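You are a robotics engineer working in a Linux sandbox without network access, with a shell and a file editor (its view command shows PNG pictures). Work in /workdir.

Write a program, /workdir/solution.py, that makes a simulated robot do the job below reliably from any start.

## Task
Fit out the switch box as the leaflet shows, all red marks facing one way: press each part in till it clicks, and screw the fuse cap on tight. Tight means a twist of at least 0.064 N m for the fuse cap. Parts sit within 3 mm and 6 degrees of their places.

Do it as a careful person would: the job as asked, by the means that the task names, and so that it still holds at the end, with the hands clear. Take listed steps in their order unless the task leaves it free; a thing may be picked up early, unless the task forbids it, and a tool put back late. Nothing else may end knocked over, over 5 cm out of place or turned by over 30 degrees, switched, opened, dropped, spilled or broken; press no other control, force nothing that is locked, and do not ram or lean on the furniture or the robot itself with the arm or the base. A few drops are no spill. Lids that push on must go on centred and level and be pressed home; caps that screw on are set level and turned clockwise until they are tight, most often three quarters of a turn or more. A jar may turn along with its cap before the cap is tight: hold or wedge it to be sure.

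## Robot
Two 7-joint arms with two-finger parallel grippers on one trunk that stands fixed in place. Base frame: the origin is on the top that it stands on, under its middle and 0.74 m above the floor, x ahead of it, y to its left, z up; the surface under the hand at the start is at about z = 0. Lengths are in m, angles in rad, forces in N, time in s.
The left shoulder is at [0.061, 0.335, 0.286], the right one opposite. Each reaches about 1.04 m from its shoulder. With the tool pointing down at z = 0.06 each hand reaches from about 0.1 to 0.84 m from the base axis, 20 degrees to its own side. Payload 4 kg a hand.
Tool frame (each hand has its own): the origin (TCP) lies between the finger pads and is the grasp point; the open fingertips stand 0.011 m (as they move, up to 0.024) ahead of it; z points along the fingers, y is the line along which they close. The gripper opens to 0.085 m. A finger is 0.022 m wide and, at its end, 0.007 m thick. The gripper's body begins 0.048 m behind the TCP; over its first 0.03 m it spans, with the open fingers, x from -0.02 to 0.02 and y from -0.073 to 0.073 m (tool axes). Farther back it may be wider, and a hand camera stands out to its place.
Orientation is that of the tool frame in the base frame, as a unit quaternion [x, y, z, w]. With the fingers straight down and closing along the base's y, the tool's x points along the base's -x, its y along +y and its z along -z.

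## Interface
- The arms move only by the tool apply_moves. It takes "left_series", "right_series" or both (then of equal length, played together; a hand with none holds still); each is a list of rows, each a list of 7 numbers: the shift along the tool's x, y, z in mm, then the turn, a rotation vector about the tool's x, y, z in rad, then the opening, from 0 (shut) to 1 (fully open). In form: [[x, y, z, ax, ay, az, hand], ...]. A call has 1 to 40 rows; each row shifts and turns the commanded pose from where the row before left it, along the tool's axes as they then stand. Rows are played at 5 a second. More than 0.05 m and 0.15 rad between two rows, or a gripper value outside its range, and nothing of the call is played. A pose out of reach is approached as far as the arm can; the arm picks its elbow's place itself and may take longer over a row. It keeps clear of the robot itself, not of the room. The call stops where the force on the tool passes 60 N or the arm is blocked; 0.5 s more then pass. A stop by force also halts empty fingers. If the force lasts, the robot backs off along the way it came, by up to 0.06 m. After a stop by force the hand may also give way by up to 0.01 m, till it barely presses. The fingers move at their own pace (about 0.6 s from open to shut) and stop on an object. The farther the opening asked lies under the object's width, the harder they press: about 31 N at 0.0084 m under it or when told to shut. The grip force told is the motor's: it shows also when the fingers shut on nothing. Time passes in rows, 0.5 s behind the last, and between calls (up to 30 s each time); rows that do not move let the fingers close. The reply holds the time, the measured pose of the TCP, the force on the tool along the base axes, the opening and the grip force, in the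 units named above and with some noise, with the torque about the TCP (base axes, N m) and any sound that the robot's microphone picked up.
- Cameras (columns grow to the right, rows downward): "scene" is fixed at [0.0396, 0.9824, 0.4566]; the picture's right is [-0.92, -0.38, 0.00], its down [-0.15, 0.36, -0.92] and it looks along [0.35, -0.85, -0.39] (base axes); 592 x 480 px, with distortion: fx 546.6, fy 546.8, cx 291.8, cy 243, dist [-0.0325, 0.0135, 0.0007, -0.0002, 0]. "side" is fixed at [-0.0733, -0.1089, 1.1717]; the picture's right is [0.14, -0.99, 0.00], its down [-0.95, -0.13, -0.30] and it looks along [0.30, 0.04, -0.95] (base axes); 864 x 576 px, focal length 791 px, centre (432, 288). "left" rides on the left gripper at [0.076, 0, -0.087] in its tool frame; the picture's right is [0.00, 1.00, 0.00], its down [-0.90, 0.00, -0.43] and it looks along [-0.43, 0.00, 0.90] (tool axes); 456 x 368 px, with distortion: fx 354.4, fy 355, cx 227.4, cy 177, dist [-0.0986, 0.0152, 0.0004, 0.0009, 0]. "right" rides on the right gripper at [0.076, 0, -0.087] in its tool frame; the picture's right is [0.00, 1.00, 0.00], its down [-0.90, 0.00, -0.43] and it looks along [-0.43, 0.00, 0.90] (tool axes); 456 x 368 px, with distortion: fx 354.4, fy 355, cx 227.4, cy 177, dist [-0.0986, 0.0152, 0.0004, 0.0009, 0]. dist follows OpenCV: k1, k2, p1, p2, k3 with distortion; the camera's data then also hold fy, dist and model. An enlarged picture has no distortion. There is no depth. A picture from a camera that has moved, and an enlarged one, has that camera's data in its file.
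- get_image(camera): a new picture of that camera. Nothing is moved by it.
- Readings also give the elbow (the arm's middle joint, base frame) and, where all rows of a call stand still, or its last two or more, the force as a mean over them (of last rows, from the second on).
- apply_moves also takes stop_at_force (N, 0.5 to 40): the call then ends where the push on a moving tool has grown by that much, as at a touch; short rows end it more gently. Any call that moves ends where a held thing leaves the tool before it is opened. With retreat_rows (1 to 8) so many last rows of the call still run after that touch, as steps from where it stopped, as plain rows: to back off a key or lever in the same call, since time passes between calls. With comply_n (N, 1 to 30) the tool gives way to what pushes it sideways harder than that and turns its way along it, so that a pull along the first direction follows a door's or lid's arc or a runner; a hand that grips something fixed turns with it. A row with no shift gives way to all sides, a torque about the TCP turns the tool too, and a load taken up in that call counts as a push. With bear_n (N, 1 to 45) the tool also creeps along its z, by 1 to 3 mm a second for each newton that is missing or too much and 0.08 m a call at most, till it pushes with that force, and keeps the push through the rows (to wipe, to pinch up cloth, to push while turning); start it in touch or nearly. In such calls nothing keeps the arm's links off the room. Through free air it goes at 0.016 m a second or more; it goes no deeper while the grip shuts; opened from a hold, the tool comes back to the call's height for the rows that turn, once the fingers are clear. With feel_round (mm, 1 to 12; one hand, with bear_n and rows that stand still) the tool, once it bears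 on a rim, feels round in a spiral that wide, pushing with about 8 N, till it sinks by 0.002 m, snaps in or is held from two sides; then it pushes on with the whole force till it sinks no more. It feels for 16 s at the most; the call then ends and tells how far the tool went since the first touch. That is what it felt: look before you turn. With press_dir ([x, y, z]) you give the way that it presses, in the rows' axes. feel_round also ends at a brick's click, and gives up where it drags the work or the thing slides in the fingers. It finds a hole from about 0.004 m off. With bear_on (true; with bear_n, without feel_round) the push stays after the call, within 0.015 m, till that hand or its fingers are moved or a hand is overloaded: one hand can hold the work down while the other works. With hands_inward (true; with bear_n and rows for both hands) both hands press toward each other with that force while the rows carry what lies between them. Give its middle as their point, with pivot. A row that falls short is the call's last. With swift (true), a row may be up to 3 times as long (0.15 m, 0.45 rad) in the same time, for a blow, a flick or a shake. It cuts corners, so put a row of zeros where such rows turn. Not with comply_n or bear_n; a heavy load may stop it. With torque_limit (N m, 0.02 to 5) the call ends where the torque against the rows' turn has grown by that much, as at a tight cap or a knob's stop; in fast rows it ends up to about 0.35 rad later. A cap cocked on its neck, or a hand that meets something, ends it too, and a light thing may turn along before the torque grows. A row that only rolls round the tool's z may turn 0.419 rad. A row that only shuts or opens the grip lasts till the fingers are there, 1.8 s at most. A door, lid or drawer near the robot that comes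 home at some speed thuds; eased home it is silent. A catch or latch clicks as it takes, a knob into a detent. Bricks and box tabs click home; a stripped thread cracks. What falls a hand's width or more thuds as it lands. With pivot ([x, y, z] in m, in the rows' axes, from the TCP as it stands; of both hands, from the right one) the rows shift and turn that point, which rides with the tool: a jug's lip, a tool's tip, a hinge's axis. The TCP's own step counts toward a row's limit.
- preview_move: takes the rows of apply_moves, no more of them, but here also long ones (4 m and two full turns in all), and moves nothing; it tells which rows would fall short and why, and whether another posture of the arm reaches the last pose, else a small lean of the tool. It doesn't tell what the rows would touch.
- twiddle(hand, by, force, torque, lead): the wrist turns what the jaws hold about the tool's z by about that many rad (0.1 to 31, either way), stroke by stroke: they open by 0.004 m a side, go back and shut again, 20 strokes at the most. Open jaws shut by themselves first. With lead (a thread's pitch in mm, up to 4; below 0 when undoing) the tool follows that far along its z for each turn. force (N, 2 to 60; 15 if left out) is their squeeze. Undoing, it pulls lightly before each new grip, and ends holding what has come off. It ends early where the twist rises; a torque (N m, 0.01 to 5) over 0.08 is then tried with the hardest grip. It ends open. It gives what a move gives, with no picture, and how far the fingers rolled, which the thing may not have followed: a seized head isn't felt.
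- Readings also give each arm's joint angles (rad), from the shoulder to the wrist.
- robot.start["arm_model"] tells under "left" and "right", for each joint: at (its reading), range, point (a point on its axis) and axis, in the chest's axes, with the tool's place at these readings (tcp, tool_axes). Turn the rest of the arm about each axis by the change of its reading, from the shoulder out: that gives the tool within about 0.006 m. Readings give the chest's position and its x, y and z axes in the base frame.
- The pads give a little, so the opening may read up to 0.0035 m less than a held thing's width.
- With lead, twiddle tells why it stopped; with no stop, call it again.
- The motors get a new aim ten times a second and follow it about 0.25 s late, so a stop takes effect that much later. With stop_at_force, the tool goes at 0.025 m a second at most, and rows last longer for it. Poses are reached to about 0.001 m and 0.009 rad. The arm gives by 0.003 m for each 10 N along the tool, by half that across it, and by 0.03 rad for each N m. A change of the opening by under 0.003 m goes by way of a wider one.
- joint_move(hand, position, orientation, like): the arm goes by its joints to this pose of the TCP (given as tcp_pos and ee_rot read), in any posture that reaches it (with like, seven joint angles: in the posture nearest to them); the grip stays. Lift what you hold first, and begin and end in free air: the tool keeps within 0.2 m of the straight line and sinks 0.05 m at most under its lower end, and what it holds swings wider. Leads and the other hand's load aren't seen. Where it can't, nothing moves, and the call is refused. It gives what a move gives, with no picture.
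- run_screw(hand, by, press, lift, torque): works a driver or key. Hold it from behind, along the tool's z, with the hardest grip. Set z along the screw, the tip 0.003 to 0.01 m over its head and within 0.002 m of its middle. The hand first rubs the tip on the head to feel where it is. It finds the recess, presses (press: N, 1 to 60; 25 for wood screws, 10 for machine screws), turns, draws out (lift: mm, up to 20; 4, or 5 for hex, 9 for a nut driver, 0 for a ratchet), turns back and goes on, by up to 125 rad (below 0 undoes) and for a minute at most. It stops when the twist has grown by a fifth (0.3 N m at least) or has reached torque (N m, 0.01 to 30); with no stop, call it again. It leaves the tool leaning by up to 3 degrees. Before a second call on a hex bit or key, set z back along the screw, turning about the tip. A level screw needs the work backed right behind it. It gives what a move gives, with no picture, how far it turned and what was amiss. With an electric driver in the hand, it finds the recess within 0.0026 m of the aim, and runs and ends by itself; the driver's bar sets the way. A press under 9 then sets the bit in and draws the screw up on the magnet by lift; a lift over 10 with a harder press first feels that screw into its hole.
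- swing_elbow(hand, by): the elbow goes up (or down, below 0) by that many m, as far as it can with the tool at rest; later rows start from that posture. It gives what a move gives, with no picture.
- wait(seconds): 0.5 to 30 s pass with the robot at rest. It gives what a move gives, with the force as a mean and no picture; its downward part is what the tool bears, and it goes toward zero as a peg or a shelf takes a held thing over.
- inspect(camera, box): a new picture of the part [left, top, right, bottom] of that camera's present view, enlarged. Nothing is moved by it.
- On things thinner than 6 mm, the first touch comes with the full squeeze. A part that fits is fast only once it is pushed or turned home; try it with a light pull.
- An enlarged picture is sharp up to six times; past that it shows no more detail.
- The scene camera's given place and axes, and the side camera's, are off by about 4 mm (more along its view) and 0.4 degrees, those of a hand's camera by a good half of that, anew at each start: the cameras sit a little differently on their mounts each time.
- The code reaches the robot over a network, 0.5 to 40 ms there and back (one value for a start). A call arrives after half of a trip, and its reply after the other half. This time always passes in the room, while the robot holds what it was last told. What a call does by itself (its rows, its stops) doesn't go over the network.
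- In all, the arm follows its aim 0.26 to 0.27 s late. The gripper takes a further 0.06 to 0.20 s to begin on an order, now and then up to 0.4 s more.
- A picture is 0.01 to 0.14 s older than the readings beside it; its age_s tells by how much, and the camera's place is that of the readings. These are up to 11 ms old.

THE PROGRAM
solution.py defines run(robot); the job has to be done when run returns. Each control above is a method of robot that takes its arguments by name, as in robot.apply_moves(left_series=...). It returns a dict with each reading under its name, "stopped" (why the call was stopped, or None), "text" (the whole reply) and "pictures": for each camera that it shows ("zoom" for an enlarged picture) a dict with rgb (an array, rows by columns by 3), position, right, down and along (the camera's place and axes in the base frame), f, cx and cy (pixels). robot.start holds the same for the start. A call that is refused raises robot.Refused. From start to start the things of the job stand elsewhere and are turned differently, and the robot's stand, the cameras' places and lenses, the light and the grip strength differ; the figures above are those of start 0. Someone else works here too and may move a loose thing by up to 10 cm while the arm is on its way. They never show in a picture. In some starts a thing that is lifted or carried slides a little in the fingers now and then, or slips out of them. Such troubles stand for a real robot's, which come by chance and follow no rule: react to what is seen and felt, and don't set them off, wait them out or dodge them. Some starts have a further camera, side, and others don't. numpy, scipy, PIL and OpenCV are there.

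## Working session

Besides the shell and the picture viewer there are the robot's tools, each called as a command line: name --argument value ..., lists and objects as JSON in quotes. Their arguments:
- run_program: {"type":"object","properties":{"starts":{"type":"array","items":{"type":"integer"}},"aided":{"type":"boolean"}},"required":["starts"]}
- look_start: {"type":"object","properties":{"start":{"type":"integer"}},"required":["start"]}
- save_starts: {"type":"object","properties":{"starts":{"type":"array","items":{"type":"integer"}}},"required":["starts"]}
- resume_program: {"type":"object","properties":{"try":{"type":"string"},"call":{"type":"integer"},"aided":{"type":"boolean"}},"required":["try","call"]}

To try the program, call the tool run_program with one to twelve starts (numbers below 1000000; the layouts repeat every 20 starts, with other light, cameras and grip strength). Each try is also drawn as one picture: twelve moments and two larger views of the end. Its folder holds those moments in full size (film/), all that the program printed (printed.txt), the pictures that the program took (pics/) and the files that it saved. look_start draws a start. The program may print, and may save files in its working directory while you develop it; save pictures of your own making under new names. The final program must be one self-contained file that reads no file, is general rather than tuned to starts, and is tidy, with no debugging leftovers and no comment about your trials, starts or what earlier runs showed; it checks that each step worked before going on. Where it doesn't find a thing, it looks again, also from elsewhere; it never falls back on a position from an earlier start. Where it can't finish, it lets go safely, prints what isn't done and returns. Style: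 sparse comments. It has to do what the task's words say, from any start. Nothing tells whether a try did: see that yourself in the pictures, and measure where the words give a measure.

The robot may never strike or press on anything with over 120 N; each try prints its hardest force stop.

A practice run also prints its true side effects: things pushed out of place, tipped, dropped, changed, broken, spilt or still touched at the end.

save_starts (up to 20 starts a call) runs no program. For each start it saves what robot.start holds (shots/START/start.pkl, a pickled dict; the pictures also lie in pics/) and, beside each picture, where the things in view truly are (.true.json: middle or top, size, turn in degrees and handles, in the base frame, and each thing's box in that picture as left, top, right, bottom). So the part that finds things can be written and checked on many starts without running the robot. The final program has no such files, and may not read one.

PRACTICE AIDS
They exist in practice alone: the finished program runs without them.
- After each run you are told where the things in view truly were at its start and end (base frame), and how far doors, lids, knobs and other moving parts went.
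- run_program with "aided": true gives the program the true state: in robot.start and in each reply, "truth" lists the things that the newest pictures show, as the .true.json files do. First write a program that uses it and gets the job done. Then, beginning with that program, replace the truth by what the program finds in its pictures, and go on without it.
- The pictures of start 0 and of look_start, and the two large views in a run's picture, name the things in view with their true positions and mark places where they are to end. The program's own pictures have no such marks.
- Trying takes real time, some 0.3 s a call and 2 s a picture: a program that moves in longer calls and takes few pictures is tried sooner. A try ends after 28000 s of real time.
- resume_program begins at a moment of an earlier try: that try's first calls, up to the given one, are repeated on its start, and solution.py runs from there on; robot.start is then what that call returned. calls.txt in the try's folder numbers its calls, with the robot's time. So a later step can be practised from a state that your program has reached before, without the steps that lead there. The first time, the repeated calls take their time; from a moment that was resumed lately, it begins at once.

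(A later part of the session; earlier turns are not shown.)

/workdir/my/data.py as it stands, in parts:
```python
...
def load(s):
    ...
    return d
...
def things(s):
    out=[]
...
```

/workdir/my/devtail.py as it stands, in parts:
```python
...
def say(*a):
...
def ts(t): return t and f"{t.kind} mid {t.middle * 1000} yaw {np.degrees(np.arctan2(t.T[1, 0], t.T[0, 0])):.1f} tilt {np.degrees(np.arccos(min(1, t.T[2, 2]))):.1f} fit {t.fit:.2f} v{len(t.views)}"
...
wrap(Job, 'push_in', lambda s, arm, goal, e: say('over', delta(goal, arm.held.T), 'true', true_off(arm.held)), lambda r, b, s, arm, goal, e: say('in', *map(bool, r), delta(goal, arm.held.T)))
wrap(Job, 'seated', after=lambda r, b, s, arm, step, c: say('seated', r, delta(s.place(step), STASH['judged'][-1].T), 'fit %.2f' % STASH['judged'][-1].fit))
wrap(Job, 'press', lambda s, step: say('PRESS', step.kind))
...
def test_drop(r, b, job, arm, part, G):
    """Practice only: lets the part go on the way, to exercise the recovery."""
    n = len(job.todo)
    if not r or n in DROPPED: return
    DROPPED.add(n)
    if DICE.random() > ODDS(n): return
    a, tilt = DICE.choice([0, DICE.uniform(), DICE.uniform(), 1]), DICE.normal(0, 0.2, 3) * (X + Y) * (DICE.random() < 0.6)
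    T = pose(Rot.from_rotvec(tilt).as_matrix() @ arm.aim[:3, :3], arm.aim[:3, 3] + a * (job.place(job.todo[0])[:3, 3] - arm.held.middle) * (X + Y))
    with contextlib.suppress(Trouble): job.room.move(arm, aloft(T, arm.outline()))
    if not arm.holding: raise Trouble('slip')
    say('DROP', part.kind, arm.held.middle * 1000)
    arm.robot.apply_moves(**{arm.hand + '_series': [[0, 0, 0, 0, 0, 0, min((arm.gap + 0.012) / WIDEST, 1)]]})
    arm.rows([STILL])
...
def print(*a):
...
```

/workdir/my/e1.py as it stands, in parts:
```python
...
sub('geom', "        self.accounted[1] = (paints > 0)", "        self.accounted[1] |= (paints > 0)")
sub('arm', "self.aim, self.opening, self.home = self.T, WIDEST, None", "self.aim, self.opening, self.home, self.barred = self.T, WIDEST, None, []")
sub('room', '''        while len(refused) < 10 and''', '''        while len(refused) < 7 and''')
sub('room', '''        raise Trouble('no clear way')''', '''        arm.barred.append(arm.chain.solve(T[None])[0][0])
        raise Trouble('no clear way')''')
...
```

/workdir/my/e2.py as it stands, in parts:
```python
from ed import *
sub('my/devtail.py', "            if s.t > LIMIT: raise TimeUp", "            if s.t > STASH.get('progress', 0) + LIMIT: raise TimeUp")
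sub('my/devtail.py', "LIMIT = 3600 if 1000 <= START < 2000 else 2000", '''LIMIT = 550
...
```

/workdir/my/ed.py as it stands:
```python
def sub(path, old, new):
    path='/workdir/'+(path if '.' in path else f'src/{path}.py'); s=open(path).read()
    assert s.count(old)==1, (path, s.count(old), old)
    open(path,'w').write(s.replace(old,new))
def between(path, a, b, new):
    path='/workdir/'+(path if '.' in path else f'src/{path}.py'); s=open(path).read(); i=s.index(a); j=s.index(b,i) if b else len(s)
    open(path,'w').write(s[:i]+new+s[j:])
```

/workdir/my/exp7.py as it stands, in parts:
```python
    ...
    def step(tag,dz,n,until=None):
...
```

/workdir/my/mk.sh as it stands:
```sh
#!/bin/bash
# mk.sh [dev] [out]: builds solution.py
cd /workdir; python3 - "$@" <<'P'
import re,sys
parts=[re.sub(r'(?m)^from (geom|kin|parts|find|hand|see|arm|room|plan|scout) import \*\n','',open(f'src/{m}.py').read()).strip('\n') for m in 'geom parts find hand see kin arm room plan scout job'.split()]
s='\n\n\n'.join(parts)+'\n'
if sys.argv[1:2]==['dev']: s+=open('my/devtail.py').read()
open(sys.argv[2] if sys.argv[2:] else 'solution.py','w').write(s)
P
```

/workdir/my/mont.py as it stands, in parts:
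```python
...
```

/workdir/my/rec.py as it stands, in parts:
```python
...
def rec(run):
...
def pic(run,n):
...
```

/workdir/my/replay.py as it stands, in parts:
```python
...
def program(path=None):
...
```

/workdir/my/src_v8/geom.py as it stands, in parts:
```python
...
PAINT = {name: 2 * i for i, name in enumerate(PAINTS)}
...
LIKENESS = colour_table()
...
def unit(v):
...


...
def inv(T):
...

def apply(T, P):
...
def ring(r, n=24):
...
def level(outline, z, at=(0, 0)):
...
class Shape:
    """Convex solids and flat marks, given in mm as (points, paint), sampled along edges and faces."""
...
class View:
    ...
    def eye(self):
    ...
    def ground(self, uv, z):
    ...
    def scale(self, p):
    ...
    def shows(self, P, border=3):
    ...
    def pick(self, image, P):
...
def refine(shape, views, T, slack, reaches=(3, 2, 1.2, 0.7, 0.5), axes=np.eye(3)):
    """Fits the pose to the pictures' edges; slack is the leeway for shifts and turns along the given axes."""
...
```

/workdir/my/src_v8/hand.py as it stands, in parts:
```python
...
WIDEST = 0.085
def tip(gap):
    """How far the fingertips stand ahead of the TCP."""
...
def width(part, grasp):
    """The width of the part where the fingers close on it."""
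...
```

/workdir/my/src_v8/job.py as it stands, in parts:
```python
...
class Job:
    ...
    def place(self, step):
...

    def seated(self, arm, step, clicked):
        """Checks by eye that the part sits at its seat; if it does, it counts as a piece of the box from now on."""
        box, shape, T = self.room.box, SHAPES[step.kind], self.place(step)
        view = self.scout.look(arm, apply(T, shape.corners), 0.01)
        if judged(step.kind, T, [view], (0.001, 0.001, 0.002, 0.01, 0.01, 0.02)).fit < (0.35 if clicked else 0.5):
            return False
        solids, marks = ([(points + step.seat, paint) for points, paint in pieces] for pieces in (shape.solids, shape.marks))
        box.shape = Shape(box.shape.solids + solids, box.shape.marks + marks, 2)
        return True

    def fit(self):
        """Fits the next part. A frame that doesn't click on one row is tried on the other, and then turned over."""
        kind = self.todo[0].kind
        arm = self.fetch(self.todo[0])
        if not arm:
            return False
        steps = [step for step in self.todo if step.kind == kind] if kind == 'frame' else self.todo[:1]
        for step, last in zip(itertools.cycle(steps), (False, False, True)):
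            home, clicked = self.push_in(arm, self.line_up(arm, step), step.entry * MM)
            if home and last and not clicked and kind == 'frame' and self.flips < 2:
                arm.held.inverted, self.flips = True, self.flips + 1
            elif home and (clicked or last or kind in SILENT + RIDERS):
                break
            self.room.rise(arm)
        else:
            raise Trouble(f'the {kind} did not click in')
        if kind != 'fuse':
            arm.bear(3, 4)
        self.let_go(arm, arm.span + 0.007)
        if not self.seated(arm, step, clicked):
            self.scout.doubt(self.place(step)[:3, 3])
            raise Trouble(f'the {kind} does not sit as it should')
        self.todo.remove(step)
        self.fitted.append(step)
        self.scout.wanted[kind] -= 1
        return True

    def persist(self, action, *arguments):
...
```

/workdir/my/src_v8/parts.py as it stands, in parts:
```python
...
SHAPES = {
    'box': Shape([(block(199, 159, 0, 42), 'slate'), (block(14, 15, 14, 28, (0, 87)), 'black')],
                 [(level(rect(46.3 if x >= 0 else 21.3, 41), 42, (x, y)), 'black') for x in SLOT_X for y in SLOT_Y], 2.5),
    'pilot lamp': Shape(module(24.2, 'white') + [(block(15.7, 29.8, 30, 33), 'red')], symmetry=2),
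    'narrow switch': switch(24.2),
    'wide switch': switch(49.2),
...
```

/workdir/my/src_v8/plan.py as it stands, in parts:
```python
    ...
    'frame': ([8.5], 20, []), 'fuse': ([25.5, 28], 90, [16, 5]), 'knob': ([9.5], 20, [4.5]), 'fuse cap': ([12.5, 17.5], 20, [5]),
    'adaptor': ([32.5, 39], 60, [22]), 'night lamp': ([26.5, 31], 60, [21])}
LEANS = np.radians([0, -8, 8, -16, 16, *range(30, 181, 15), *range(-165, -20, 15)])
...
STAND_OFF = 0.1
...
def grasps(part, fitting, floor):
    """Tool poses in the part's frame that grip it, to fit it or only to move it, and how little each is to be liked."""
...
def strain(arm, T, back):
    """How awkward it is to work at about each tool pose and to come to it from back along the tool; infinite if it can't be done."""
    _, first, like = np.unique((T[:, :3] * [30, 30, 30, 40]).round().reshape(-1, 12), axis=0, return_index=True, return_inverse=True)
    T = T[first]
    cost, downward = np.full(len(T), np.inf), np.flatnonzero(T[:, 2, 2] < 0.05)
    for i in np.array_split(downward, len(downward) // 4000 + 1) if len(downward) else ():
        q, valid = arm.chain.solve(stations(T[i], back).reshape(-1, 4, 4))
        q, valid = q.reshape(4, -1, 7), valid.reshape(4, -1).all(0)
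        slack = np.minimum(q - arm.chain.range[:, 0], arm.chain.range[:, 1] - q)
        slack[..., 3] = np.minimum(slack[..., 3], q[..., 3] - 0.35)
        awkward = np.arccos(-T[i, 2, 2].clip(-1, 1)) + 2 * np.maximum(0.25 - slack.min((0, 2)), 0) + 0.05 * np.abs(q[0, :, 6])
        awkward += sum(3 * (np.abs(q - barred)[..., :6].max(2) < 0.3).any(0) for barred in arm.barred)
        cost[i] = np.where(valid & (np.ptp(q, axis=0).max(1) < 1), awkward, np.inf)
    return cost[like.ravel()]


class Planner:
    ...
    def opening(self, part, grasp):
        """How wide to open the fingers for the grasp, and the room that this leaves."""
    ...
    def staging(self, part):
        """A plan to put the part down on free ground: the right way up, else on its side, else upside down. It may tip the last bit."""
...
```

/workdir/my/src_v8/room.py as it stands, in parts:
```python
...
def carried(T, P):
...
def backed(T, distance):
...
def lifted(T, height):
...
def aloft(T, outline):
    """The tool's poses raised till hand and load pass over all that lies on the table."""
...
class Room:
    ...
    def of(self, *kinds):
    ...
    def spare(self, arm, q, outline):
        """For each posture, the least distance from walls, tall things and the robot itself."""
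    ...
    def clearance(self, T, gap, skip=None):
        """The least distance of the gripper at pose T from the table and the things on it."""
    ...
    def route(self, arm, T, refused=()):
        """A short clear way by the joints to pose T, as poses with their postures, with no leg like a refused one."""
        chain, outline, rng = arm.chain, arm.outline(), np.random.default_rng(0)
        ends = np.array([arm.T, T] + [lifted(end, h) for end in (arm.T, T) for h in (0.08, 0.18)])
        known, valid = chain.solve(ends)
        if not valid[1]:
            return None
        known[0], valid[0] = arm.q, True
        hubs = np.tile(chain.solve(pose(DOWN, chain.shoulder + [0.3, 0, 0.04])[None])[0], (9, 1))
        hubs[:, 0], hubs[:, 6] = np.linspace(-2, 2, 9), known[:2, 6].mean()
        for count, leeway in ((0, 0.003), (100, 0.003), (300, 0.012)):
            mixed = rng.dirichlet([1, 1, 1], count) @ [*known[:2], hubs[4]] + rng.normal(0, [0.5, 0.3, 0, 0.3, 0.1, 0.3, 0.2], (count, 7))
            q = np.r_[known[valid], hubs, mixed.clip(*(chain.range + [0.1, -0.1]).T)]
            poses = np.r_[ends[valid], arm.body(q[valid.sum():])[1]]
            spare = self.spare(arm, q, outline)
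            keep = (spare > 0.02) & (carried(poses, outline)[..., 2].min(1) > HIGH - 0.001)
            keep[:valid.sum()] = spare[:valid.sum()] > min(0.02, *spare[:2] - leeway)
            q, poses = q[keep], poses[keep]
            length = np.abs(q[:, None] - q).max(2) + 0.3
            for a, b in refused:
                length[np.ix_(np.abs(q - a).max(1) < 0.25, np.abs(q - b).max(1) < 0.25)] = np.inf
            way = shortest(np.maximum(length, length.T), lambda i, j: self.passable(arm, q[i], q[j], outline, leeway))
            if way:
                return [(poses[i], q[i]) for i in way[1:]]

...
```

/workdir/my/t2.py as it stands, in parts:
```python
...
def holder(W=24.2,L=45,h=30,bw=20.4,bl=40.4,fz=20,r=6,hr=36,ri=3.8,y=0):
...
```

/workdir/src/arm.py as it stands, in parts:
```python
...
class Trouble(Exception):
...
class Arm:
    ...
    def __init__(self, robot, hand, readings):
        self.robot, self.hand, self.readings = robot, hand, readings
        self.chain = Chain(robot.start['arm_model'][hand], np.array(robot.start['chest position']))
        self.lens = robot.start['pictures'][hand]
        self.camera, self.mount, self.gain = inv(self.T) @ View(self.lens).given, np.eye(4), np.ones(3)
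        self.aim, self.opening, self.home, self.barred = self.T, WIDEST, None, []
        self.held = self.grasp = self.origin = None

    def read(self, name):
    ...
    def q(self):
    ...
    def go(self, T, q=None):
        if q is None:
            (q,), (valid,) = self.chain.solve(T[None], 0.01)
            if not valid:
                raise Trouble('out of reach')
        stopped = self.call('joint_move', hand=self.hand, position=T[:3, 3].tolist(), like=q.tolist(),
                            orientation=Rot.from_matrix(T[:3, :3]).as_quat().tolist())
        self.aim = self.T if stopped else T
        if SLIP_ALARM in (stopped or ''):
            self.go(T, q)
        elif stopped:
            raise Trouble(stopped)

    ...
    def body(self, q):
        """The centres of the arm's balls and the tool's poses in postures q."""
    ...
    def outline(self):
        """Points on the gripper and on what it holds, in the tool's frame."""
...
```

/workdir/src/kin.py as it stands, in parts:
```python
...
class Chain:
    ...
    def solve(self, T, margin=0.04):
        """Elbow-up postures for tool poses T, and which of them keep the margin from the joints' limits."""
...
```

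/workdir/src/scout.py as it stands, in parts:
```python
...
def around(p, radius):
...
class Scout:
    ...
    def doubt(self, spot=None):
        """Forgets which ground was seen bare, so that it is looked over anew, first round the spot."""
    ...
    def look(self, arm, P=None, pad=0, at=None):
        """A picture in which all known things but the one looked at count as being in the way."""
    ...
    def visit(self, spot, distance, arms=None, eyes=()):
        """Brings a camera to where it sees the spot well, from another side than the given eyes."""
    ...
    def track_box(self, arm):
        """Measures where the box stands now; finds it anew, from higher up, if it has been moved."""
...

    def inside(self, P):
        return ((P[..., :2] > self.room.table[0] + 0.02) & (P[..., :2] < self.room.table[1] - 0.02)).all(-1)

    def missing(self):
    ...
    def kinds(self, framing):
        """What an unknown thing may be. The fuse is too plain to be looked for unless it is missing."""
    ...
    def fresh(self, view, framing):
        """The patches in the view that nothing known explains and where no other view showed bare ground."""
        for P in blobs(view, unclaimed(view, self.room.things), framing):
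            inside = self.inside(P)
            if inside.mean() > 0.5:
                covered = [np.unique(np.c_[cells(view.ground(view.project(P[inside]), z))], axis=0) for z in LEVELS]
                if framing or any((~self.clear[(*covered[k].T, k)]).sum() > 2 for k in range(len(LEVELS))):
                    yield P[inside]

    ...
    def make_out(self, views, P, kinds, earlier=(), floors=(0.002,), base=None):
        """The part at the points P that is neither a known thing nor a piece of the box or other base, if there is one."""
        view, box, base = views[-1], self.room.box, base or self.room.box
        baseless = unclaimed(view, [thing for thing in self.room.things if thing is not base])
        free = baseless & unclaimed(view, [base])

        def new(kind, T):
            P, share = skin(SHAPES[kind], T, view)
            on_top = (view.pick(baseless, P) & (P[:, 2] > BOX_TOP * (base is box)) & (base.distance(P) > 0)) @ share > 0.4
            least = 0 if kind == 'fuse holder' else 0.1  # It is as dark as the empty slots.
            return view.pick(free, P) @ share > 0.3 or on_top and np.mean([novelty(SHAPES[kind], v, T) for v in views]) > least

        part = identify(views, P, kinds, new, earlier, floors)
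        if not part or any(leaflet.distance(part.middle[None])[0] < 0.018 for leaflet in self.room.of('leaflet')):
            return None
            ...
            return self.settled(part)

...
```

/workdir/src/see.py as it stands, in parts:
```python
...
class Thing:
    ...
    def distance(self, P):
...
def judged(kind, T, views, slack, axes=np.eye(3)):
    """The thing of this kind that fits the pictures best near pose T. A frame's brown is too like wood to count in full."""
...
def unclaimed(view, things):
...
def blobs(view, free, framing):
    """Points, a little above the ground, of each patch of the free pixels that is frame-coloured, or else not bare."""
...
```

```bash
for i in 1 2 3 4 5 6; do ps -eo rss,cmd | grep "snap.py" | grep -v grep | awk '{printf "%d ", $1/1000}'; echo -n "| "; sleep 12; done; cd /workdir; grep -vE "apply|box \[|see " runs/035_start1031/log.txt | awk '$2>100 && $2<640' | grep -E "==|TROUBLE|PUT|plan|REFUSED|DROP" | cut -c1-120 | head -50
```

```text
259 310 | 265 311 | 292 340 | 323 358 | 332 353 | 394 352 |   88  194.6 == pilot lamp
  88  194.6 plan direct right cost 0.1 lean 0 goal [440.  -16.8  24.2]
 112  232.6 == narrow switch
 112  232.6 plan direct None
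 112  232.6 plan STAGE left cost 4.4 lean 45 goal [140. -60.   0.]
 123  252.7 PUT narrow switch [140. -60.   0.] yaw 135.0 tilt 0.0
 130  269.7 == narrow switch
 130  269.7 plan direct right cost 2.0 lean 16 goal [438.8 -41.8  24.3]
 156  318.5 == three-pin socket
 156  318.5 plan direct right cost 0.1 lean 0 goal [437.2 -79.4  24.3]
 178  350.4 == fan regulator
 178  350.4 plan direct left cost 1.9 lean 16 goal [ 436.2 -130.    24.4]
 202  394.9 == fuse holder
 202  394.9 plan direct left cost 0.1 lean 0 goal [356.2 -13.5  24.4]
 213  410.9 DROP fuse holder [376.3  38.3 148.5]
 215  413.5 TROUBLE the fuse holder slipped out of the fingers
 215  413.5 == fuse holder
 232  442.0 plan direct None
 232  442.0 plan STAGE None
 232  442.0 plan STAGE right cost 5.0 lean 120 goal [412.7 187.3  26.5]
 244  471.3 PUT fuse holder [412.7 187.3  26.5] yaw -135.0 tilt 90.0
 246  472.9 REFUSED joint_move it found no way there; nothing moved
 246  472.9 TROUBLE joint_move refused: it found no way there; nothing moved
 247  472.9 REFUSED joint_move it found no way there; nothing moved
 247  472.9 TROUBLE joint_move refused: it found no way there; nothing moved
 249  475.2 REFUSED joint_move it found no way there; nothing moved
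 249  475.2 TROUBLE joint_move refused: it found no way there; nothing moved
 250  475.2 REFUSED joint_move it found no way there; nothing moved
 250  475.2 TROUBLE joint_move refused: it found no way there; nothing moved
 251  475.2 REFUSED joint_move it found no way there; nothing moved
 251  475.2 TROUBLE joint_move refused: it found no way there; nothing moved
 252  475.2 REFUSED joint_move it found no way there; nothing moved
 252  475.2 TROUBLE joint_move refused: it found no way there; nothing moved
 253  475.2 REFUSED joint_move it found no way there; nothing moved
 253  475.2 TROUBLE joint_move refused: it found no way there; nothing moved
 253  475.2 TROUBLE no clear way
 253  475.2 PUT fuse holder [501.7 184.7  39.3] yaw -54.9 tilt 178.1
 259  488.6 == fuse holder
 268  507.8 plan direct None
 268  507.8 plan STAGE None
 268  507.8 plan STAGE left cost 5.2 lean 135 goal [400.  182.   26.5]
 278  527.2 PUT fuse holder [400.  182.   26.5] yaw 180.0 tilt 90.0
 284  550.0 == fuse holder
 291  560.1 plan direct None
 291  560.1 plan STAGE left cost 3.0 lean 45 goal [400. 200.   4.]
 301  579.6 PUT fuse holder [400. 200.   4.] yaw 180.0 tilt 0.0
 308  598.1 == fuse holder
 313  609.7 plan direct right cost 0.1 lean 0 goal [356.4 -13.1  24.4]
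```

```bash
sleep 200; cat /tmp/s1.txt /tmp/s2.txt; ls /workdir/my/snaps
```

```text
035_start1025 706 at 706
035_start1025 stopped: done
035_start1034 134 at 134
035_start1034 stopped: done
035_start1020 457 at 457
035_start1020 stopped: done
035_start1020_457.pkl
035_start1024_782.pkl
035_start1025_706.pkl
035_start1034_134.pkl
```

```bash
cat /tmp/s1.txt /tmp/s2.txt; ls /workdir/my/snaps; ps -eo rss,etime,cmd | grep "snap.py" | grep -v grep; cd /workdir; diff -rq src my/src_v8 | grep -v pycache
```

```text
035_start1025 706 at 706
035_start1025 stopped: done
035_start1034 134 at 134
035_start1034 stopped: done
035_start1020 457 at 457
035_start1020 stopped: done
035_start1024 782 at 782
035_start1024 stopped: done
035_start1028 393 at 394
035_start1028 stopped: done
035_start1020_457.pkl
035_start1024_782.pkl
035_start1025_706.pkl
035_start1028_393.pkl
035_start1034_134.pkl
Files src/arm.py and my/src_v8/arm.py differ
Files src/kin.py and my/src_v8/kin.py differ
Files src/scout.py and my/src_v8/scout.py differ
Files src/see.py and my/src_v8/see.py differ
```

```bash
cd /workdir/my; export OMP_NUM_THREADS=1 OPENBLAS_NUM_THREADS=1; cp -r ../src src_v9; cat > sn.py <<'E'
import sys,pickle,time
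sys.path.insert(0,'/workdir/my')
from replay import *
import rec as RC
def setup(name,G=None,echo=True):
    g=program(); st=pickle.load(open(f'/workdir/my/snaps/{name}.pkl','rb')); run=st['run']
    class Rb:
        start=st['start']; Refused=Exception
        def inspect(s,**k): return {'pictures':{'zoom':s.pic}}
    rb=Rb(); g['REC']=g['Recorder'](rb); job=g['restore'](st,rb); calls=RC.rec(run)[1]; g['ECHO']=echo
    def view(n,at=None):
        for c in calls[:n]:
            if not isinstance(c[2],str): job.room.readings.update({k:v for k,v in c[2].items() if k!='pictures'})
        rb.pic=RC.pic(run,n); return job.scout.look(job.room.arms[calls[n-1][1]['camera']=='right'],at=at)
    if G is not None: G.update({k:v for k,v in g.items() if k[0]!='_' and k not in('view','print')})
    np.set_printoptions(precision=2,suppress=True,linewidth=200)
    return g,job,view
E
cat > t71.py <<'E'
from sn import *
g,job,view=setup('035_start1025_706',globals()); room=job.room; part=room.of('adaptor')[0]; print(ts(part))
plan=job.planner.staging(part); arm,grasp,goal,c=plan
T=backed(part.T@grasp,STAND_OFF); A=aloft(T,arm.outline())
print('tool z',T[:3,2],'pos',T[:3,3],A[:3,3]); q,ok=arm.chain.solve(np.array([part.T@grasp,T,A,lifted(A,0.08),lifted(A,0.18)])); print(q,ok,room.spare(arm,q,arm.outline()))
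print('now',arm.q,arm.T[:3,3],room.spare(arm,arm.q[None],arm.outline()))
t0=time.time(); print(room.route(arm,A) is not None, time.time()-t0)
way=np.linspace(arm.q,q[2],15); P=carried(arm.body(way)[1],arm.outline()); print(room.spare(arm,way,arm.outline())*1000, P[...,2].min(1)*1000)
E
python3 t71.py
```

```text
adaptor mid [ 107.7  -448.86   19.7 ] yaw -69.7 tilt 91.5 fit 0.87 v0
   0    0.0 plan STAGE None
   0    0.0 plan STAGE right cost 6.4 lean 135 goal [236.97  43.03  20.9 ]
tool z [-0.64 -0.24 -0.73] pos [ 0.19 -0.42  0.12] [ 0.19 -0.42  0.14]
[[-0.15  0.77  0.    2.47  0.57  0.67 -0.08]
 [-0.05  0.56  0.    2.25  0.32  1.07  0.14]
 [-0.05  0.5   0.    2.24  0.31  1.13  0.16]
 [-0.05  0.3   0.    2.15  0.28  1.41  0.25]
 [-0.05  0.13  0.    1.97  0.28  1.75  0.35]] [ True  True  True  True  True] [-0.    0.03  0.03  0.04  0.03]
now [-2.14 -0.07  0.09  2.36 -0.17  1.05 -0.55] [ 0.01 -0.48  0.2 ] [0.03]
False 4.166731595993042
[ 30.73   8.81 -14.61 -33.44 -46.76 -53.81 -54.   -46.97 -32.57 -10.89  17.73  38.08  35.06  33.76  34.26] [184.48 177.79 171.23 165.1  159.42 154.19 149.4  145.04 141.11 137.58 134.44 131.64 129.17 126.97 125.  ]
```

```bash
cd /workdir/my; export OMP_NUM_THREADS=1 OPENBLAS_NUM_THREADS=1; python3 - <<'E'
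from ed import *
sub('arm', "        self.aim, self.opening, self.home, self.barred = self.T, WIDEST, None, []\n",
 "        self.aim, self.opening, self.home = self.T, WIDEST, None\n        self.trail, self.barred = collections.deque([self.q], 12), []\n")
sub('arm', "        self.aim = self.T if stopped else T\n", "        self.aim = self.T if stopped else T\n        self.trail.append(q)\n")
sub('room', "arm.chain, arm.outline(), np.random.default_rng(0)", "arm.chain, arm.outline(), np.random.default_rng(len(arm.barred))")
sub('room', "q = np.r_[known[valid], hubs, mixed.clip(*(chain.range + [0.1, -0.1]).T)]", "q = np.r_[known[valid], hubs, np.array(arm.trail)[:count], mixed.clip(*(chain.range + [0.1, -0.1]).T)]")
sub('plan', """        awkward += sum(3 * (np.abs(q - barred)[..., :6].max(2) < 0.3).any(0) for barred in arm.barred)
        cost[i] = np.where(valid & (np.ptp(q, axis=0).max(1) < 1), awkward, np.inf)
""", """        barred = sum((np.abs(q - posture)[..., :6].max(2) < 0.3).any(0) for posture in arm.barred)
        cost[i] = np.where(valid & (np.ptp(q, axis=0).max(1) < 1) & (barred < 3), awkward + 3 * barred, np.inf)
""")
sub('scout', """        baseless = unclaimed(view, [thing for thing in self.room.things if thing is not base])
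""", """        depth = np.linalg.norm(P - view.eye, axis=1).max() + 0.05
        baseless = unclaimed(view, [thing for thing in self.room.things if thing is not base and thing.distance(view.eye[None])[0] < depth])
""")
sub('scout', """    def inside(self, P):
        return ((P[..., :2] > self.room.table[0] + 0.02) & (P[..., :2] < self.room.table[1] - 0.02)).all(-1)
""", """    def inside(self, P, margin=0.02):
        return ((P[..., :2] > self.room.table[0] + margin) & (P[..., :2] < self.room.table[1] - margin)).all(-1)
""")
sub('scout', """        for P in blobs(view, unclaimed(view, self.room.things), framing):
""", """        on_table = self.inside(view.ground(np.dstack(np.indices(view.open.shape, float)[::-1]), 0.015), 0.012)
        for P in blobs(view, unclaimed(view, self.room.things) & on_table, framing):
""")
E
cat >> t71.py <<'E'
for c in RC.rec('035_start1025')[1][:706]:
    if c[0]=='joint_move' and c[1]['hand']=='right': arm.trail.append(np.array(c[1]['like']))
t0=time.time(); w=room.route(arm,A); print(w and np.array([q for _,q in w]), time.time()-t0)
E
python3 t71.py | tail -8
cat > t72.py <<'E'
from sn import *
g,job,view=setup('035_start1028_393',globals()); room=job.room; part=room.of('fan regulator')[0]; print(ts(part))
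v=view(395,part); room.things.remove(part)
r=job.scout.make_out([v],around(part.middle,0.025),job.scout.kinds(False),[part],(0.03,0.044,0.056))
g,job,view=setup('035_start1034_134',globals()); room=job.room
v=view(135); B=list(job.scout.fresh(v,False)); print([(len(P),P.mean(0)) for P in B])
part=job.scout.make_out([v],B[0],job.scout.kinds(False)); print(part.T); part.sure=True; room.things.append(part)
t0=time.time(); job.planner.staging(part); print(time.time()-t0)
E
python3 t72.py
```

```text
 [-0.05  0.13  0.    1.97  0.28  1.75  0.35]] [ True  True  True  True  True] [-0.    0.03  0.03  0.04  0.03]
now [-2.14 -0.07  0.09  2.36 -0.17  1.05 -0.55] [ 0.01 -0.48  0.2 ] [0.03]
False 3.996703863143921
[ 30.73   8.81 -14.61 -33.44 -46.76 -53.81 -54.   -46.97 -32.57 -10.89  17.73  38.08  35.06  33.76  34.26] [184.48 177.79 171.23 165.1  159.42 154.19 149.4  145.04 141.11 137.58 134.44 131.64 129.17 126.97 125.  ]
[[-2.23 -0.19  0.    2.16 -0.15  1.38 -0.6 ]
 [-2.22 -0.25  0.    1.88 -0.15  1.72 -0.66]
 [-0.37 -0.95  0.01  2.04 -0.05  1.46  0.08]
 [-0.05  0.5   0.    2.24  0.31  1.13  0.16]] 1.6839864253997803
fan regulator mid [ 282.4  -110.69   65.74] yaw 20.0 tilt 84.9 fit 0.90 v0
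   0    0.0 see fan regulator mid [ 282.62 -110.17   66.24] yaw 15.1 tilt 83.6 fit 0.91 v1 
[(1215, array([0.71, 0.45, 0.02])), (507, array([0.53, 0.32, 0.01]))]
   0    0.0 see narrow switch mid [714.12 447.5   12.01] yaw -144.3 tilt 83.5 fit 0.80 v1 
[[-0.09  0.62  0.78  0.7 ]
 [-0.07 -0.78  0.62  0.44]
 [ 0.99  0.01  0.11  0.01]
 [ 0.    0.    0.    1.  ]]
   0    0.0 plan STAGE None
   0    0.0 plan STAGE None
   0    0.0 plan STAGE None
4.733476638793945
```

```bash
cd /workdir/my; export OMP_NUM_THREADS=1 OPENBLAS_NUM_THREADS=1; grep -h -B1 "done fuse (" ../runs/03[3-5]*/log.txt ../runs/02[6-9]*/log.txt | grep seated | awk '{printf "%s ", $NF}'; echo; cat > t73.py <<'E'
from sn import *
g,job,view=setup('035_start1020_457',globals(),False); room=job.room; box=room.box; step=job.todo[0]; calls=RC.rec('035_start1020')[1]
log=open('/workdir/runs/035_start1020/log.txt').read().split('\n')
n0=[int(l[:4]) for l in log if 'done fuse holder' in l][0]
for n in [int(l[:4]) for l in log if l[12:17]=='box [' and int(l[:4])>n0]:
    v=view(n,box); box.T=refine(box.shape,[v],box.T,(0.003,0.003,1e-4,1e-4,1e-4,0.01))
    if calls[n][0]=='inspect': v=view(n+1)
    else: v=view(n)
    T=job.place(step); t=judged('fuse',T,[v],(0.001, 0.001, 0.002, 0.01, 0.01, 0.02))
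    P=apply(T,level(ring(0.0015,8),0.0317)); 
    if v.shows(P).all(): print(n,'%.2f'%t.fit,'px/mm %.1f'%(v.scale(P[0])/1000),'steel %.2f'%LIKENESS[v.pick(v.colour,P),PAINT['steel']].mean(),'lean %.0f'%np.degrees(np.arccos(unit(v.eye-P[0])[2])), v.pick(v.rgb[...,1],P).mean().round())
E
python3 t73.py
```

```text
0.80 0.67 0.75 0.74 0.70 0.60 0.78 0.60 0.96 0.79 0.73 0.79 0.73 0.75 0.68 0.61 0.66 0.65 0.59 
319 0.10 px/mm 1.7 steel 0.00 lean 15 21.0
321 0.18 px/mm 2.6 steel 0.00 lean 25 39.0
343 0.29 px/mm 1.4 steel 0.82 lean 36 48.0
345 0.29 px/mm 2.0 steel 0.69 lean 49 73.0
365 0.41 px/mm 1.3 steel 0.94 lean 45 91.0
417 0.17 px/mm 1.6 steel 0.03 lean 12 15.0
433 0.37 px/mm 2.1 steel 0.10 lean 5 9.0
435 0.29 px/mm 3.1 steel 0.06 lean 9 8.0
460 0.52 px/mm 1.6 steel 0.90 lean 36 238.0
475 0.57 px/mm 1.4 steel 0.91 lean 35 214.0
547 0.59 px/mm 1.8 steel 0.92 lean 17 197.0
579 0.62 px/mm 1.5 steel 0.93 lean 28 197.0
673 0.64 px/mm 1.4 steel 0.81 lean 28 209.0
713 0.60 px/mm 1.5 steel 0.94 lean 28 183.0
```

```bash
cd /workdir/my; export OMP_NUM_THREADS=1 OPENBLAS_NUM_THREADS=1; python3 - <<'E'
from ed import *
between('job', "    def seated(self, arm, step, clicked):", "    def fit(self):", '''    def seated(self, arm, step, least=0.5):
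        """Checks by eye that the part sits at its seat; if it does, it is ticked off and counts as a piece of the box."""
        box, shape, T = self.room.box, SHAPES[step.kind], self.place(step)
        view = self.scout.look(arm, apply(T, shape.corners), 0.01)
        if judged(step.kind, T, [view], (0.001, 0.001, 0.002, 0.01, 0.01, 0.02)).fit < least:
            return False
        solids, marks = ([(points + step.seat, paint) for points, paint in pieces] for pieces in (shape.solids, shape.marks))
        box.shape = Shape(box.shape.solids + solids, box.shape.marks + marks, 2)
        self.todo.remove(step)
        self.fitted.append(step)
        self.scout.wanted[step.kind] -= 1
        return True

    def fell_in(self, step):
        """Whether a lost fuse has dropped into its holder."""
        arm = self.scout.visit(self.place(step)[:3, 3], 0.25)
        return self.scout.track_box(arm) and self.seated(arm, step)

''')
sub('job', """        kind = self.todo[0].kind
        arm = self.fetch""", """        kind = self.todo[0].kind
        if kind == 'fuse' and kind in self.scout.missing() and self.fell_in(self.todo[0]):
            return True
        arm = self.fetch""")
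sub('job', """        if not self.seated(arm, step, clicked):
            self.scout.doubt(self.place(step)[:3, 3])
            raise Trouble(f'the {kind} does not sit as it should')
        self.todo.remove(step)
        self.fitted.append(step)
        self.scout.wanted[kind] -= 1
        return True
""", """        if not self.seated(arm, step, 0.35 if clicked else 0.5):
            self.scout.doubt(self.place(step)[:3, 3])
            raise Trouble(f'the {kind} does not sit as it should')
        return True
""")
sub('plan', "'night lamp': ([26.5, 31], 60, [21])}", "'night lamp': ([26.5, 31], 60, [21, 49])}")
sub('my/devtail.py', "lambda r, b, s, arm, step, c: say('seated'", "lambda r, b, s, arm, step, c=0: say('seated'")
sub('my/devtail.py', "[[0, 0, 0, 0, 0, 0, min((arm.gap + 0.012) / WIDEST, 1)]]})", "[[0, 0, 0, 0, 0, 0, min((arm.gap + 0.012) / WIDEST, 1)]] * 2})\n    arm.robot.apply_moves(**{arm.hand + '_series': [[0, 0, 0, 0, 0, 0, min((arm.gap + 0.03) / WIDEST, 1)]]})")
E
cat > t74.py <<'E'
from sn import *
g,job,view=setup('035_start1024_782',globals()); room=job.room; part=room.of('night lamp')[0]; print(ts(part)); print(inv(room.box.T)@part.T)
t0=time.time(); plan=job.planner.staging(part); print(time.time()-t0)
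G,dis=grasps(part,False,0); C=[]
for i in np.argsort(dis):
    T=part.T@G[i]
    if T[2,2]<-0.5:
        w=width(part,G[i]); C.append((room.clearance(T,w+0.002,part),job.planner.opening(part,G[i])[1],w,dis[i],T[2,2],*(apply(G[i],tip(w)*Z))))
print(np.array(sorted(C)[::-1][:8])*1000)
E
python3 t74.py
```

```text
night lamp mid [281.98  22.56  69.69] yaw -13.7 tilt 87.7 fit 0.75 v0
[[ 0.    0.17  0.99 -0.03]
 [-0.23  0.96 -0.16 -0.  ]
 [-0.97 -0.22  0.04  0.07]
 [ 0.    0.    0.    1.  ]]
   0    0.0 plan STAGE None
   0    0.0 plan STAGE None
   0    0.0 plan STAGE None
15.260876417160034
[[   0.92   -1.08   33.8  2573.6  -521.76    5.25   -0.     46.83]
 [   0.92   -1.08   33.8  2573.6  -521.76    5.25    0.     46.83]
 [   0.73   -0.14   33.8  2273.6  -521.76    1.25    0.     46.83]
 [   0.73   -0.14   33.8  2273.6  -521.76    1.25   -0.     46.83]
 [   0.72   -1.05   33.8  2573.6  -521.76   -2.75    0.     46.83]
 [   0.72   -1.05   33.8  2573.6  -521.76   -2.75    0.     46.83]
 [   0.71   -1.96   33.8  2873.6  -521.76   -6.75    0.     46.83]
 [   0.71   -1.96   33.8  2873.6  -521.76   -6.75    0.     46.83]]
```

```bash
cd /workdir; my/mk.sh dev; python3 -c "import solution"
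```

```text
(no output)
```

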